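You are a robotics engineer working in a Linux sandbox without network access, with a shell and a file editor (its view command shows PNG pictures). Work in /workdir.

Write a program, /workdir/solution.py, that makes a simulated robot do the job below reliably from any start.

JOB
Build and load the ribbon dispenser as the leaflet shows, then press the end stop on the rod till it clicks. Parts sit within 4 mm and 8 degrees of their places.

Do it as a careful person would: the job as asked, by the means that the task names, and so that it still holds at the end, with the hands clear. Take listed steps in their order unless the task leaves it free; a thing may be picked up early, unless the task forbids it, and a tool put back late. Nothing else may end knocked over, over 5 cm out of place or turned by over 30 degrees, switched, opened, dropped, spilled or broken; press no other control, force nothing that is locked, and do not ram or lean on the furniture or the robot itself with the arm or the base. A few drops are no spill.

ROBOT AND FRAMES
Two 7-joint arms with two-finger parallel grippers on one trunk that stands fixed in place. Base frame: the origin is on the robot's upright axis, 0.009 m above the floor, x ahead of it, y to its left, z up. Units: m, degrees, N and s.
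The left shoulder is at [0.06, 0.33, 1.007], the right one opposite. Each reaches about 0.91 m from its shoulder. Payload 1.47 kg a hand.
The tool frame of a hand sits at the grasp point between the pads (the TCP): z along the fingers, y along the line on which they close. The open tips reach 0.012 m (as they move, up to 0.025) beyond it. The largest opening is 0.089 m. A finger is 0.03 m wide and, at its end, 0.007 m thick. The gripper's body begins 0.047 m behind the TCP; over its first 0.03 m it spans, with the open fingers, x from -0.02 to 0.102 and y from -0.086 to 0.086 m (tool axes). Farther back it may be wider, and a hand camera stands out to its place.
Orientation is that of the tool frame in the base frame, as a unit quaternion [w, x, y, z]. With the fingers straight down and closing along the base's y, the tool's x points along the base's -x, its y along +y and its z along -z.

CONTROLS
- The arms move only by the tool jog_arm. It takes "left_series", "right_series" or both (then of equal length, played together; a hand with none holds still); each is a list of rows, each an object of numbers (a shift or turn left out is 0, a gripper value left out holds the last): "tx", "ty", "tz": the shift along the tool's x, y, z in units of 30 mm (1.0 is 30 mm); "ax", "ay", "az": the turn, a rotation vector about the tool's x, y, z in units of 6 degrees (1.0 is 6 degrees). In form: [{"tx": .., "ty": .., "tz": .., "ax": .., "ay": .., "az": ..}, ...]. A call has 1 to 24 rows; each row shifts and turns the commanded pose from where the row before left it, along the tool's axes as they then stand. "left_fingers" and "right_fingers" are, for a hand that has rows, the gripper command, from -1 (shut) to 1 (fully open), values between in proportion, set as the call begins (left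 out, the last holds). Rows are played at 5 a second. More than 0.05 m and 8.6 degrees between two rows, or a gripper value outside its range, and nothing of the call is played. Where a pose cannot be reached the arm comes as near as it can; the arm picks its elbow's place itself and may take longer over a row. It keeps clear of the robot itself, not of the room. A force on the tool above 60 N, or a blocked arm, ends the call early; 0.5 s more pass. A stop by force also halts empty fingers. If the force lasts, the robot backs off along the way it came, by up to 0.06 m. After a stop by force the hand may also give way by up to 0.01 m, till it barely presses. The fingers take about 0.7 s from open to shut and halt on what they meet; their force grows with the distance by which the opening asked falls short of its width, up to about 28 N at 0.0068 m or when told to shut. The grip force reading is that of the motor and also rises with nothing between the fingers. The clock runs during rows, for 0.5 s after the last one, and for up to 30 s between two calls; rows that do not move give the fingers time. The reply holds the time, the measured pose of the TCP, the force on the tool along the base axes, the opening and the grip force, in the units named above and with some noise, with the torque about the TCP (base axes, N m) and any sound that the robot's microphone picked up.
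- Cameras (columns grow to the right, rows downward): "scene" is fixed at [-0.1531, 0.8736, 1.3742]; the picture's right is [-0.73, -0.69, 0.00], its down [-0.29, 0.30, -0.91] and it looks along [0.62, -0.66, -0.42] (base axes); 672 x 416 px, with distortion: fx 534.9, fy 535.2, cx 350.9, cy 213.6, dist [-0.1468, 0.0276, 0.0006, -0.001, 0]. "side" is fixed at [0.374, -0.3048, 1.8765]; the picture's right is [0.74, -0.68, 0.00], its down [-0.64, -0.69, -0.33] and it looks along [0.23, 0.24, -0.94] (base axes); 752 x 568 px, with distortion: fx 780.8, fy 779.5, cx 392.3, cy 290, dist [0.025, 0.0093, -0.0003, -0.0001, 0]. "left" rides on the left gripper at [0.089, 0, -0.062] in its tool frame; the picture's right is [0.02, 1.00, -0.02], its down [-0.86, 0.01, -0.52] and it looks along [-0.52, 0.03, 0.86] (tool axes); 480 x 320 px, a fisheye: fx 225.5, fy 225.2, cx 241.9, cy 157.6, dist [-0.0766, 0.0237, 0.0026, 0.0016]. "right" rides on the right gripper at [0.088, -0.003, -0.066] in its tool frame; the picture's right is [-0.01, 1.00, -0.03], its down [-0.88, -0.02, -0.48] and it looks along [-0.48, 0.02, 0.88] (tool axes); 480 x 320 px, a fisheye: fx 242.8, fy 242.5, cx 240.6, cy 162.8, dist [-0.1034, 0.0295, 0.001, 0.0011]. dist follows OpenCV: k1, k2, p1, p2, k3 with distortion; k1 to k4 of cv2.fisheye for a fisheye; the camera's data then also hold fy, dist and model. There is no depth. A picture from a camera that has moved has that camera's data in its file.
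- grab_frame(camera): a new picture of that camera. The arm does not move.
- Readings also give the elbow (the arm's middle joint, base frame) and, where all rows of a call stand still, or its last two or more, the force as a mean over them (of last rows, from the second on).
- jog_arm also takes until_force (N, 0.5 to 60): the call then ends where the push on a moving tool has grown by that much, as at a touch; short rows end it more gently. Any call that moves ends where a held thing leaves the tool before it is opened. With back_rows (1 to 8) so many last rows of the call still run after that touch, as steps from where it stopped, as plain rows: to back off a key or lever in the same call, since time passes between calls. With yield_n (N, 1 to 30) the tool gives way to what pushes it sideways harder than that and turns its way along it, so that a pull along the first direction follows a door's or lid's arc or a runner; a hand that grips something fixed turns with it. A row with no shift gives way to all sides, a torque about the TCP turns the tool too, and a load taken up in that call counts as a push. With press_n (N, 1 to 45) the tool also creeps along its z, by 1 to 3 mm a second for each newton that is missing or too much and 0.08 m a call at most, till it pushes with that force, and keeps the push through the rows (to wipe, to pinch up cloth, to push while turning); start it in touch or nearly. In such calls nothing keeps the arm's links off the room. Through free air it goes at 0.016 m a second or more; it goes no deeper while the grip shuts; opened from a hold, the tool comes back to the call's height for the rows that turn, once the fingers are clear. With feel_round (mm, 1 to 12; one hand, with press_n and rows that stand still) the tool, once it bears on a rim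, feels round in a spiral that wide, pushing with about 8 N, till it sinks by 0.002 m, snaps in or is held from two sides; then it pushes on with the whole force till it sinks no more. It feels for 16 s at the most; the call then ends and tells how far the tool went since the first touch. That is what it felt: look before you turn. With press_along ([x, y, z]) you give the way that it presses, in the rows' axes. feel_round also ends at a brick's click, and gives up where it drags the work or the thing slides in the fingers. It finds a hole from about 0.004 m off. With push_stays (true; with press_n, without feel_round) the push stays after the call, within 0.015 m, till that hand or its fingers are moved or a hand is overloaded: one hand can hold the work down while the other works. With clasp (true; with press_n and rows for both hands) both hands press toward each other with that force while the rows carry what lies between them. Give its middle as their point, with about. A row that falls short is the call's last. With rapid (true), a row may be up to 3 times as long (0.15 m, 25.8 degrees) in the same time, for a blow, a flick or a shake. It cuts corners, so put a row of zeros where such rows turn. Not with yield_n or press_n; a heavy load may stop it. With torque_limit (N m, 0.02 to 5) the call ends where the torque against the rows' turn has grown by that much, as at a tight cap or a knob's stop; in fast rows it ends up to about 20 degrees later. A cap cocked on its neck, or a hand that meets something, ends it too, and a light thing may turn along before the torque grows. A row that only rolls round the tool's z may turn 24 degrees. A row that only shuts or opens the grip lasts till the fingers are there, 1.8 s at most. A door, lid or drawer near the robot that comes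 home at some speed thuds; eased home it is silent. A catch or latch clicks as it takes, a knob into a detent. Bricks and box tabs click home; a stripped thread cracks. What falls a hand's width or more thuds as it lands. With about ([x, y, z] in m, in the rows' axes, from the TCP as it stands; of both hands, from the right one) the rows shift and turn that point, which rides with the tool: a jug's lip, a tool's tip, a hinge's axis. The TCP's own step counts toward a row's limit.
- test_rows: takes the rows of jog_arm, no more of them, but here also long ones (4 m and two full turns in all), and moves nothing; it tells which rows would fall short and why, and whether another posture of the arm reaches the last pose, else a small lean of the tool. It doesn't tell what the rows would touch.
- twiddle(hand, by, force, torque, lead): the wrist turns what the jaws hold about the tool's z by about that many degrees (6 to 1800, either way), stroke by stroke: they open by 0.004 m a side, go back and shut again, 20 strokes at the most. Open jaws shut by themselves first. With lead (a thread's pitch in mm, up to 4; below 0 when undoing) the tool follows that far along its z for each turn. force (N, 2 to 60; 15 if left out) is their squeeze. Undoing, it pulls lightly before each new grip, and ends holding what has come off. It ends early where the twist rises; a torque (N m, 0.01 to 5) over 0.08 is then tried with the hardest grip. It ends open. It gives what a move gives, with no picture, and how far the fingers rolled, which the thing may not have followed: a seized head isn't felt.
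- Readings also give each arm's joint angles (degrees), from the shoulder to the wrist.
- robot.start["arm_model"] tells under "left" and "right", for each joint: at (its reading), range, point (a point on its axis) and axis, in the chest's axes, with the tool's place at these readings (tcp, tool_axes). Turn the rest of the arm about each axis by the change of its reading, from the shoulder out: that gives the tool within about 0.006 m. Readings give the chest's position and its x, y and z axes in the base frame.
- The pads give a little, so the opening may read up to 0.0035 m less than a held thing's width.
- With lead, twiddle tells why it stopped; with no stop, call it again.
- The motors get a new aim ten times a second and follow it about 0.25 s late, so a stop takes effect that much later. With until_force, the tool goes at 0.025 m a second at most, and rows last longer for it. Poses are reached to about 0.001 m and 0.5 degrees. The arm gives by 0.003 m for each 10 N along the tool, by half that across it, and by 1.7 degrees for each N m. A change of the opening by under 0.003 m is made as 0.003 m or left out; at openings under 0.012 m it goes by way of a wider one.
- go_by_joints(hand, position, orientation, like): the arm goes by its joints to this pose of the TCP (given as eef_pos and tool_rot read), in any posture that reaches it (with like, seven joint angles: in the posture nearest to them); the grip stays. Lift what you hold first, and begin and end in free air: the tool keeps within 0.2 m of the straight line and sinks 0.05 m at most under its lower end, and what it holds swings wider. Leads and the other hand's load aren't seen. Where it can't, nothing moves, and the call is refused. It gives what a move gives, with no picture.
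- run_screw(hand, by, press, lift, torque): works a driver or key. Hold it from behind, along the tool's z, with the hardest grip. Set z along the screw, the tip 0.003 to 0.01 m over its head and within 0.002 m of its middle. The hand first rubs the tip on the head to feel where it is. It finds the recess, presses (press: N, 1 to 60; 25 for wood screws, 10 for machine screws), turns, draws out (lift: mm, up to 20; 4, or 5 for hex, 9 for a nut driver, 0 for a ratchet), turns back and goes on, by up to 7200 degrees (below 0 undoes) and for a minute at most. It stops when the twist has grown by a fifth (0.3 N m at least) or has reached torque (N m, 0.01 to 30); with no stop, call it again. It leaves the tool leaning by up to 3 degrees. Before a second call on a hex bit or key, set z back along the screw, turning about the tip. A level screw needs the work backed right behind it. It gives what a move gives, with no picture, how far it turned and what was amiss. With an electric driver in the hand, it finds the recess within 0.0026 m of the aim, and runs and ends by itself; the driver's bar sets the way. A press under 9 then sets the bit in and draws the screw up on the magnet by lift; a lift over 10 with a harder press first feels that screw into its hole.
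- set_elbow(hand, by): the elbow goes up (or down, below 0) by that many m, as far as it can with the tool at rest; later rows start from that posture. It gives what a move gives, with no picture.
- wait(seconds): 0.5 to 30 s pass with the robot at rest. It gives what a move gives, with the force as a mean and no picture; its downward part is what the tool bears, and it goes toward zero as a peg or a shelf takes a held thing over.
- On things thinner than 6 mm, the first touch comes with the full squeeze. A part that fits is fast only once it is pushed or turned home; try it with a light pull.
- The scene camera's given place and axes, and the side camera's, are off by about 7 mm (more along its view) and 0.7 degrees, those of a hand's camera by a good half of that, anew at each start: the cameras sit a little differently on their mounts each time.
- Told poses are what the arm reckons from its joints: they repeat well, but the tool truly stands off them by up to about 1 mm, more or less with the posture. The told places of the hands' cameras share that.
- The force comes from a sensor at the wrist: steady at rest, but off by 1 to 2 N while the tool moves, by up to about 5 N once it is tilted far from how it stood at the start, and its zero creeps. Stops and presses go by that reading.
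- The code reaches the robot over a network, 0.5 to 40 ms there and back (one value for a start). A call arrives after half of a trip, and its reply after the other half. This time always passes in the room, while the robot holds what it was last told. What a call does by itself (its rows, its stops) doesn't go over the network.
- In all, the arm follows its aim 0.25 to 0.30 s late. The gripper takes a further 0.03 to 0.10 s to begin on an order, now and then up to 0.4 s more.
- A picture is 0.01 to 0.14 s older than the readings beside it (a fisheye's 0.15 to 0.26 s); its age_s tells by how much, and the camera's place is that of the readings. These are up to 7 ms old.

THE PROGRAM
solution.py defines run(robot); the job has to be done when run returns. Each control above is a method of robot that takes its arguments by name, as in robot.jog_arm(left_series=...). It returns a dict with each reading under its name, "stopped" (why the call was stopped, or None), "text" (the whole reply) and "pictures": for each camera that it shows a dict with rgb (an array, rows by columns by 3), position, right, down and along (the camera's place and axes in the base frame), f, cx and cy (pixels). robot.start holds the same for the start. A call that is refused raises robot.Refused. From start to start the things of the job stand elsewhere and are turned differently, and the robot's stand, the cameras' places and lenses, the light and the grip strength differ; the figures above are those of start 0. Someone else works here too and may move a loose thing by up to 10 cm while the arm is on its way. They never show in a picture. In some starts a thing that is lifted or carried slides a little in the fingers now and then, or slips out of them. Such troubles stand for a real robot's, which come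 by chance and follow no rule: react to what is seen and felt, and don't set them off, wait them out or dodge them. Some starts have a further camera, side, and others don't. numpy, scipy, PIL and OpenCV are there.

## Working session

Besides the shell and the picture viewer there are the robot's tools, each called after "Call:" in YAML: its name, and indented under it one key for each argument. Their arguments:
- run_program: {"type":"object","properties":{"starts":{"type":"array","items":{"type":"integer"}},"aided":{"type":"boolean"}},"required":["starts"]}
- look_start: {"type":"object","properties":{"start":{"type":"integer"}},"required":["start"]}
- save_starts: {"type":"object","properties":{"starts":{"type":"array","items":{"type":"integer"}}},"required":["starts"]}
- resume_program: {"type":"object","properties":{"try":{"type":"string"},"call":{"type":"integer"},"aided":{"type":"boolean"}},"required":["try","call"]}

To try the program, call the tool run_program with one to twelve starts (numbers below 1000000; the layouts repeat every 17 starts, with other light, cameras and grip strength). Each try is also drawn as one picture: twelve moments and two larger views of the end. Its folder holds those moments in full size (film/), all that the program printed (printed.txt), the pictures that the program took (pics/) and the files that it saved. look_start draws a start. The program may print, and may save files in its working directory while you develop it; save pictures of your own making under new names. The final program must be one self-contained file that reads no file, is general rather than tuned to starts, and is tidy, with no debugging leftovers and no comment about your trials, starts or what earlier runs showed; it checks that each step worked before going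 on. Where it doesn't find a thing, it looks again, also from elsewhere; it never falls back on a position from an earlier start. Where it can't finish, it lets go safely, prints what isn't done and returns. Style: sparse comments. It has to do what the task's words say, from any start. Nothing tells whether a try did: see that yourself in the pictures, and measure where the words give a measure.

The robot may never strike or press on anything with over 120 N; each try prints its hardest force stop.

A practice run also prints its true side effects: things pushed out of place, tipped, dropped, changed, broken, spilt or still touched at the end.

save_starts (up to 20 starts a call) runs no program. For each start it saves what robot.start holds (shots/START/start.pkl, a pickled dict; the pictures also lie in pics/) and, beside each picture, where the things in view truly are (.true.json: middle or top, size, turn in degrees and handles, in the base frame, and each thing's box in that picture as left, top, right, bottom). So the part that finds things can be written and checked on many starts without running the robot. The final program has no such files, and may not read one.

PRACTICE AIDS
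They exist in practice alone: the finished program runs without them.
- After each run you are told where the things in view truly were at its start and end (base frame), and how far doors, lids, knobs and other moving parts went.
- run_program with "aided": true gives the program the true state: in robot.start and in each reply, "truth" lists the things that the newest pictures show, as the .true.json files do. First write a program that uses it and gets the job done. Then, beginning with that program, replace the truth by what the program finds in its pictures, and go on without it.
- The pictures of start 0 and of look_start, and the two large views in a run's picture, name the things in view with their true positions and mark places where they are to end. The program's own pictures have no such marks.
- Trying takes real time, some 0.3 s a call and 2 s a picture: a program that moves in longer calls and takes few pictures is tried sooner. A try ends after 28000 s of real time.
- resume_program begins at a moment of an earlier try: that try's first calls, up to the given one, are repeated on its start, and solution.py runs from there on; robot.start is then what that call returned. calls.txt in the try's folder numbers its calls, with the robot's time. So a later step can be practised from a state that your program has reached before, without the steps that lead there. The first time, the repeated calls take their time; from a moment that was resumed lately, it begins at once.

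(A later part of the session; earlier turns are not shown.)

View /workdir/start0/pics/000_side.png

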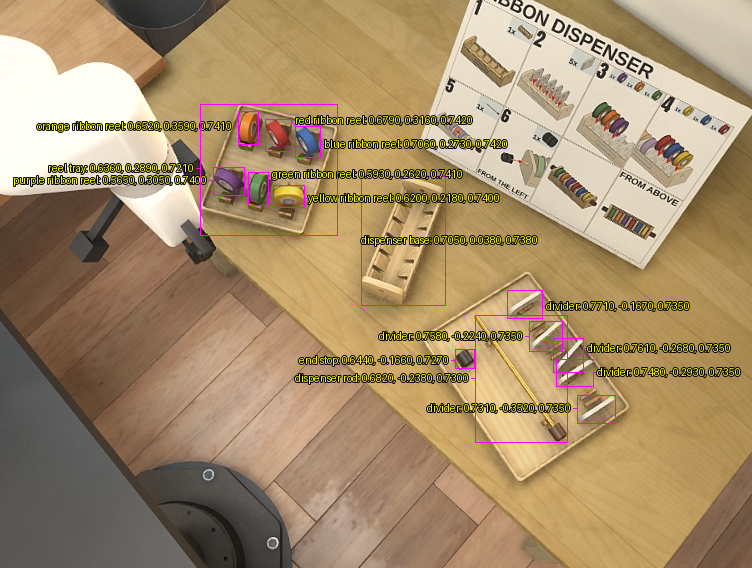

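```bash
cd /workdir && awk '/threading/{f=1} f' runs/016_start13/log.txt | cut -c1-210 | head -95
```

```text
553 == threading the rod
553  take rod right 0.0 yaw, lean -101 [0.  0.4]
558   track rod 0.75 [ 0.4  0.2 -0.2] true err [-0.6  0.1  0.4]
561   down [-0.7 -0.1  0.1 -0.2  0.  -0.2] False
562   gripped 21.1 21.0
577   track base 0.63 [-0.8  0.2  0.2] true err [0.4 0.2 2.5]
577   watch 0.75 in hand [ 0.3  0.1  0.4 -0.  -0.4 -0.3] base [ 0.6 -0.5  2.6] part [0.2 0.  1.4]
585   pushed [-1.2 -1.1 -1.5] [ 0.7 -2.4 -0.9] [-0.6  1.1  0.4]
593   track base 0.72 [-0.7  1.9  0.2] true err [-0.1 -0.6  2.8]
593   track rod 0.42 [ 1.  -1.5 -0.3] true err [ 0.6 -1.   1.8]
608   find again rod [(0.45, array([722.8,  67.4, 729.3]), False), (0.25, array([ 640.5, -227.8,  730.3]), False), (0.17, array([ 480. , -187.1,  741.2]), False), (0.14, array([514.6,  63.7, 737.6]), False)]
636   find again rod [(0.33, array([723.5,  66.8, 729.4]), False), (0.25, array([ 654.2, -237.5,  731.7]), False), (0.16, array([ 482.5, -142.6,  738.7]), False), (0.13, array([600.8,  86.5, 735.1]), False)]
647 swing refused left [463.7 230.  940.8]
664 swing refused right [ 463.7 -230.   940.8]
674   find again rod [(0.26, array([ 716.4, -403.7,  727.7]), False), (0.26, array([ 514.6, -363.1,  731.4]), False), (0.21, array([570.3, 421.2, 735.7]), False), (0.2, array([550.7, 429.8, 733.1]), False)]
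674 TROUBLE the rod was not found
674 == threading the rod
674   seated? rod [-0.9 -0.2 -0.9] True
674 == putting on the end stop
678   track stop 0.68 [-0.3 -0.3  0. ] true err [-0.6 -2.  -0.5]
678   hole -1 right 0.9516527652740479
678  take stop left 1.91 yaw, lean -103 [ 10.2 -18.7]
684   track stop 0.57 [ 0.   0.1 -0.1] true err [-0.1  0.5 -0.5]
687   down [-0.   0.2 -0.1  0.2  0.1 -0.1] False
688   gripped 20.9 21.0
697   track base 0.5 [-0.2  1.6 -0.9] true err [-0.3  1.   1.8]
697   watch 0.55 in hand [ 1.3 -1.2  2.9 -0.  -0.8 -0. ] base [-0.3  0.9  2. ] part [-0.2  0.6  1. ]
705   slid 3.9 [-0.2  1.4 -1.1] [ 0.  -1.3 -1.1] [-0.2  1.8  0.1]
712   track base 0.77 [0.9 0.1 0.3] true err [-0.4  1.   2.3]
712   track stop 0.55 [ 0.9  1.3 -0.3] true err [-0.3  2.2  0.8]
712   seated? stop [-0.7 -0.7 -1.6] True
712 == pressing the end stop home
720   off goal right [-0.   4.   0.7 -0.1 -0.2  0.3] None
724   press 3 297.5 [-0.4  0.4 -0.6] [ 0.3 -0.  -0.5  0.2 -0.1 -0.2] [ 0.   0.1 -0.5] [ 0.7  0.3 -0.4 -0.1 -0.2 -0.1]
725   press 6 290.1 [-0.3  0.5 -0.4] [ 0.1  0.7 -0.3  0.2 -0.1 -0.2] [ 0.2 -0.4 -0.4] [ 0.6 -0.4 -0.3 -0.  -0.2 -0.2]
726   press 9 284.8 [-0.6  0.5 -0.3] [-0.   0.4 -0.2  0.2 -0.1 -0.2] [-0.3  0.  -0.3] [ 0.7  0.1 -0.3 -0.  -0.2 -0.2]
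727   press 12 280.0 [-0.3  0.7 -0.1] [ 0.3 -0.2 -0.4  0.2 -0.1 -0.2] [-0.1 -0.4  0. ] [ 0.5  0.6 -0.5 -0.1 -0.2 -0.1]
728   press 15 274.5 [-0.5  1.1 -0.3] [ 0.5 -0.2 -0.6  0.2 -0.1 -0.2] [-0.2 -2.5 -0.7] [ 1.1  1.2 -0.3 -0.1 -0.2 -0.1]
729   press 18 274.3 [-0.2  4.5  0.2] [ 0.8 -3.1 -0.6  0.4 -0.1 -0.3] [-1.8 -5.8  0.5] [ 1.   4.  -0.3 -0.2 -0.4  0.1]
730   press 21 274.4 [-0.6  8.   1.4] [ 1.2 -6.3 -0.3  0.6 -0.3 -0.5] [-1.2 -8.6  0.4] [ 1.   7.  -0.3 -0.3 -0.2  0.2]
731   press 24 274.1 [-1.  11.1  1.8] [ 2.1 -9.1 -0.1  0.4 -0.  -0.5] [ -2.7 -11.9   1.3] [ 1.1  9.9 -0.2 -0.4 -0.2  0.4]
732   press 27 274.1 [-2.4 14.8  3.5] [  2.2 -12.1  -0.1   0.6  -0.1  -0.6] [ -1.9 -14.7   1.1] [ 1.1 12.9 -0.2 -0.6 -0.2  0.5]
733   press 30 273.9 [-3.  17.3  4.2] [  2.3 -15.   -0.1   0.6  -0.1  -0.8] [ -3.9 -17.9   2.3] [ 1.4 15.7 -0.3 -0.7 -0.2  0.6]
734   press 33 273.6 [-3.3 20.7  5.2] [  2.7 -17.8  -0.2   0.7  -0.1  -0.9] [ -2.9 -20.5   2.2] [ 1.9 18.6  0.1 -0.8 -0.2  0.8]
735   ! jog_arm ['snap']
735   press 36 272.9 [-3.9 23.4  6.7] [  3.9 -20.3  -0.4   1.   -0.1  -0.8] [ -4.6 -24.    3.3] [ 2.2 21.4  0.1 -1.1 -0.2  1.1]
736   press 39 273.0 [-4.8 27.1  7.5] [  4.6 -23.5  -0.1   1.2  -0.1  -0.9] [ -3.8 -26.7   2.9] [ 2.5 24.4  0.  -1.2 -0.2  1.2]
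737   press 42 273.0 [-4.5 29.9  7.9] [  5.4 -26.5   0.2   1.4  -0.2  -1. ] [ -4.3 -30.8   3.7] [ 2.6 27.3  0.  -1.4 -0.2  1.4]
738   press 45 273.0 [-4.3 32.9  8.5] [  6.5 -29.6   0.1   1.6  -0.2  -1.1] [ -5.4 -33.    4.3] [ 2.7 30.2  0.  -1.4 -0.3  1.4]
739   press 48 272.8 [-4.4 35.5  8.9] [  6.7 -32.5   0.    1.8  -0.2  -1.2] [ -6.2 -36.4   5.1] [ 3.2 33.1 -0.1 -1.7 -0.3  1.6]
740   press 51 272.9 [-5.2 39.5 10. ] [  8.2 -35.7   0.5   1.9  -0.2  -1.4] [ -6.  -39.    5.2] [ 3.3 36.  -0.1 -1.8 -0.3  1.8]
741   press 54 272.8 [-5.7 43.  10.7] [  8.5 -38.7   0.5   2.   -0.2  -1.5] [ -6.5 -42.7   6.1] [ 3.4 38.9 -0.  -2.  -0.4  2. ]
742   ! jog_arm ['stopped in row 2 (left hand): the arm was blocked (hand on something outside); the commanded pose is now the measured one']
742   press 57 273.3 [-0.9  2.1  1. ] [-0.  0.  0. -0. -0. -0.] [-0.1 -1.7 -0.9] [0. 0. 0. 0. 0. 0.]
743   press 60 273.4 [-2.3  5.9  1.9] [ 0.3 -3.   0.9  0.2 -0.1 -0.2] [-1.8 -4.7  0.3] [ 0.4  3.1  0.6 -0.1  0.   0.2]
744   press 63 273.5 [-2.4  9.2  2.7] [ 0.9 -6.   1.   0.4 -0.1 -0.3] [-2.5 -8.2  1. ] [ 0.5  6.1  0.7 -0.4 -0.1  0.4]
745   press 66 273.2 [-2.9 12.8  3.9] [ 1.6 -8.7  1.3  0.6 -0.1 -0.4] [ -2.4 -10.8   0.8] [ 1.   9.   0.9 -0.4 -0.1  0.5]
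746   press 69 272.9 [-2.1 15.7  3.5] [  2.7 -11.6   1.4   0.7  -0.1  -0.4] [ -3.5 -14.6   2.4] [ 1.6 11.8  0.6 -0.6 -0.1  0.8]
747   press 72 272.7 [-2.8 17.9  4.3] [  3.1 -14.5   1.6   1.   -0.1  -0.5] [ -2.9 -17.3   1.9] [ 1.7 14.7  0.7 -0.8  0.   1. ]
748   press 75 273.1 [-2.3 21.   4.5] [  4.1 -17.8   1.8   1.1  -0.1  -0.7] [ -4.5 -20.7   3.2] [ 2.1 17.7  0.9 -0.8 -0.1  1.1]
749   press 78 272.9 [-2.7 24.3  5.3] [  4.9 -20.7   1.9   1.2  -0.1  -0.7] [ -4.  -23.4   3.3] [ 2.3 20.6  1.  -1.  -0.1  1.3]
750   press 81 273.2 [-1.4 29.1  5.2] [  6.8 -24.1   3.6   1.6  -0.1  -0.9] [ -2.9 -26.9   4.3] [ 2.8 23.2  1.7 -1.2 -0.1  1.4]
751   press 84 272.9 [-0.1 30.3  2.5] [  7.1 -27.3   4.4   1.8  -0.1  -1.1] [ -2.2 -28.    1. ] [ 2.7 25.6  2.7 -1.3 -0.1  1.5]
752   press 87 272.9 [-0.3 33.6  2.9] [  7.8 -30.2   5.3   2.1  -0.1  -1.2] [ -2.3 -31.9   1.2] [ 2.7 28.6  3.7 -1.4 -0.2  1.8]
753   press 90 273.0 [-1.3 36.9  4.2] [  8.2 -33.3   5.8   2.2  -0.3  -1.3] [ -3.1 -35.1   1.1] [ 2.5 31.5  3.9 -1.6 -0.3  1.9]
754   ! jog_arm ['stopped in row 2 (left hand): the arm was blocked (hand on something outside); the commanded pose is now the measured one']
754   press 93 273.5 [-0.9  2.3  0.4] [ 0.  0.  0.  0. -0. -0.] [-0.5 -2.1  0.4] [ 0.  0.  0. -0.  0. -0.]
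755   press 96 273.6 [-0.4  4.3 -0.2] [ 0.9 -3.1  0.7  0.1 -0.  -0.1] [-0.4 -4.5  0.1] [ 0.4  2.9  0.  -0.1 -0.   0.2]
756   press 99 273.5 [-0.5  7.9  0.2] [ 2.  -6.2  1.1  0.4 -0.  -0.2] [-0.9 -6.7  0.4] [ 0.8  5.5  0.4 -0.3  0.   0.3]
757   press 102 273.2 [-0.2 13.2  0.9] [ 2.9 -8.9  1.2  0.5  0.1 -0.4] [ -1.6 -11.8   0.8] [ 1.4  8.5  0.9 -0.4 -0.1  0.5]
765   track base 0.32 [7.1 3.  0.1] true err [-6.3  2.   2.4]
765   track stop 0.22 [ 8.6 -2.5 -0.9] true err [-14.6  -3.3  -0.1]
778   find again stop [(0.43, array([462.7, -21.5, 742. ]), True), (0.4, array([451.3,  -7.6, 737.3]), False), (0.33, array([456.9, -47. , 737.3]), True), (0.26, array([472.7,  69.5, 735.4]), True), (0.2, array
794   found 0.49 [319.  -12.5 726.8] [-347.8  -39.2  -30.1]
798   track base 0.4 [ 7.   3.6 -0.5] true err [-6.3  2.6  1.8]
798   track rod 0.41 [ 3.4 -0.1  0.2] true err [-10.3  -0.1   1.8]
812   find again rod [(0.46, array([722.8,  67.2, 729.5]), False), (0.3, array([738.7,  56. , 738.5]), False), (0.18, array([ 655.6, -237.2,  730. ]), False), (0.14, array([516.8,  64.5, 740.1]), False)]
840   find again rod [(0.32, array([723. ,  66.8, 730.4]), False), (0.27, array([ 655.9, -239.2,  732.1]), False), (0.14, array([603.2,  91.5, 732.2]), False), (0.13, array([516.3,  51.7, 744.2]), False)]
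851 swing refused left [463.7 230.  940.8]
868 swing refused right [ 463.7 -230.   940.8]
878   find again rod [(0.29, array([ 584.5, -493.2,  727.1]), False), (0.28, array([ 716.3, -404.2,  728. ]), False), (0.28, array([ 516. , -359.9,  731.3]), False), (0.24, array([567.1, 421. , 730.8]), False)]
878 TROUBLE the rod was not found
878 == pressing the end stop home
887   press 3 298.0 [-0.2  0.4  0.2] [ 0.4 -0.4 -0.3  0.2  0.1 -0.1] [ 0.2 -0.3 -0.9] [ 0.2  0.4 -0.  -0.1 -0.2  0.1]
888   press 6 290.3 [-0.1  0.3  0. ] [-0.   0.7 -0.1  0.2  0.1 -0.1] [-0.1  0.2 -0.9] [ 0.1 -0.2 -0.4 -0.1 -0.2  0.1]
889   press 9 285.4 [-0.1  0.4  0.1] [ 0.  -0.2 -0.   0.2  0.1 -0.1] [ 0.4 -0.1 -0.6] [ 0.4 -0.  -0.1 -0.1 -0.2  0.1]
890   press 12 280.1 [-0.7  0.8  0. ] [ 0.  -0.3 -0.1  0.2  0.1 -0.1] [ 0.   0.  -0.9] [ 0.3  0.6  0.  -0.1 -0.2  0.1]
891   press 15 273.7 [-0.3  0.3  0. ] [-0.1 -0.2 -0.4  0.2  0.1 -0.1] [ 0.1  0.  -0.4] [-0.7  0.3 -0.1 -0.1 -0.2  0.1]
892   press 18 268.0 [-0.6  0.4  0.4] [ 0.6  0.9 -0.5  0.2  0.1 -0.1] [ 0.1 -2.3  0. ] [ 0.4  1.7 -0.4 -0.2 -0.2  0.2]
893   press 21 265.7 [-0.6  3.1  0.7] [ 0.6 -1.9 -0.3  0.3  0.1 -0.3] [-0.5 -4.5  0. ] [ 0.4  2.6 -0.5 -0.2 -0.2  0.2]
894   press 24 265.5 [-0.3  6.   1.3] [ 1.1 -4.8 -0.2  0.5  0.1 -0.6] [-0.9 -8.2  0.6] [ 0.3  5.5 -0.5 -0.3 -0.2  0.5]
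895   press 27 265.3 [-0.8  8.   2. ] [ 1.2 -7.9 -0.2  0.6  0.1 -0.8] [ -1.8 -10.6   1.1] [ 0.8  8.3 -0.5 -0.5 -0.2  0.6]
896   press 30 264.4 [-2.1 11.8  3.1] [  2.2 -10.3   0.2   0.8   0.1  -1.1] [ -1.  -13.6   0.7] [ 1.1 11.  -0.3 -0.6 -0.1  0.9]
897   press 33 263.9 [-1.6 13.9  3.4] [  2.4 -13.    0.2   1.1   0.2  -1.2] [ -2.8 -16.3   2. ] [ 1.  13.8 -0.4 -0.7 -0.1  1. ]
898   press 36 250.6 [-1.3 11.3  2.3] [  2.  -10.1   0.4   0.8   0.1  -0.6] [ -0.4 -11.9   0.2] [ 1.2  9.3 -0.5 -0.6 -0.   0.8]
```

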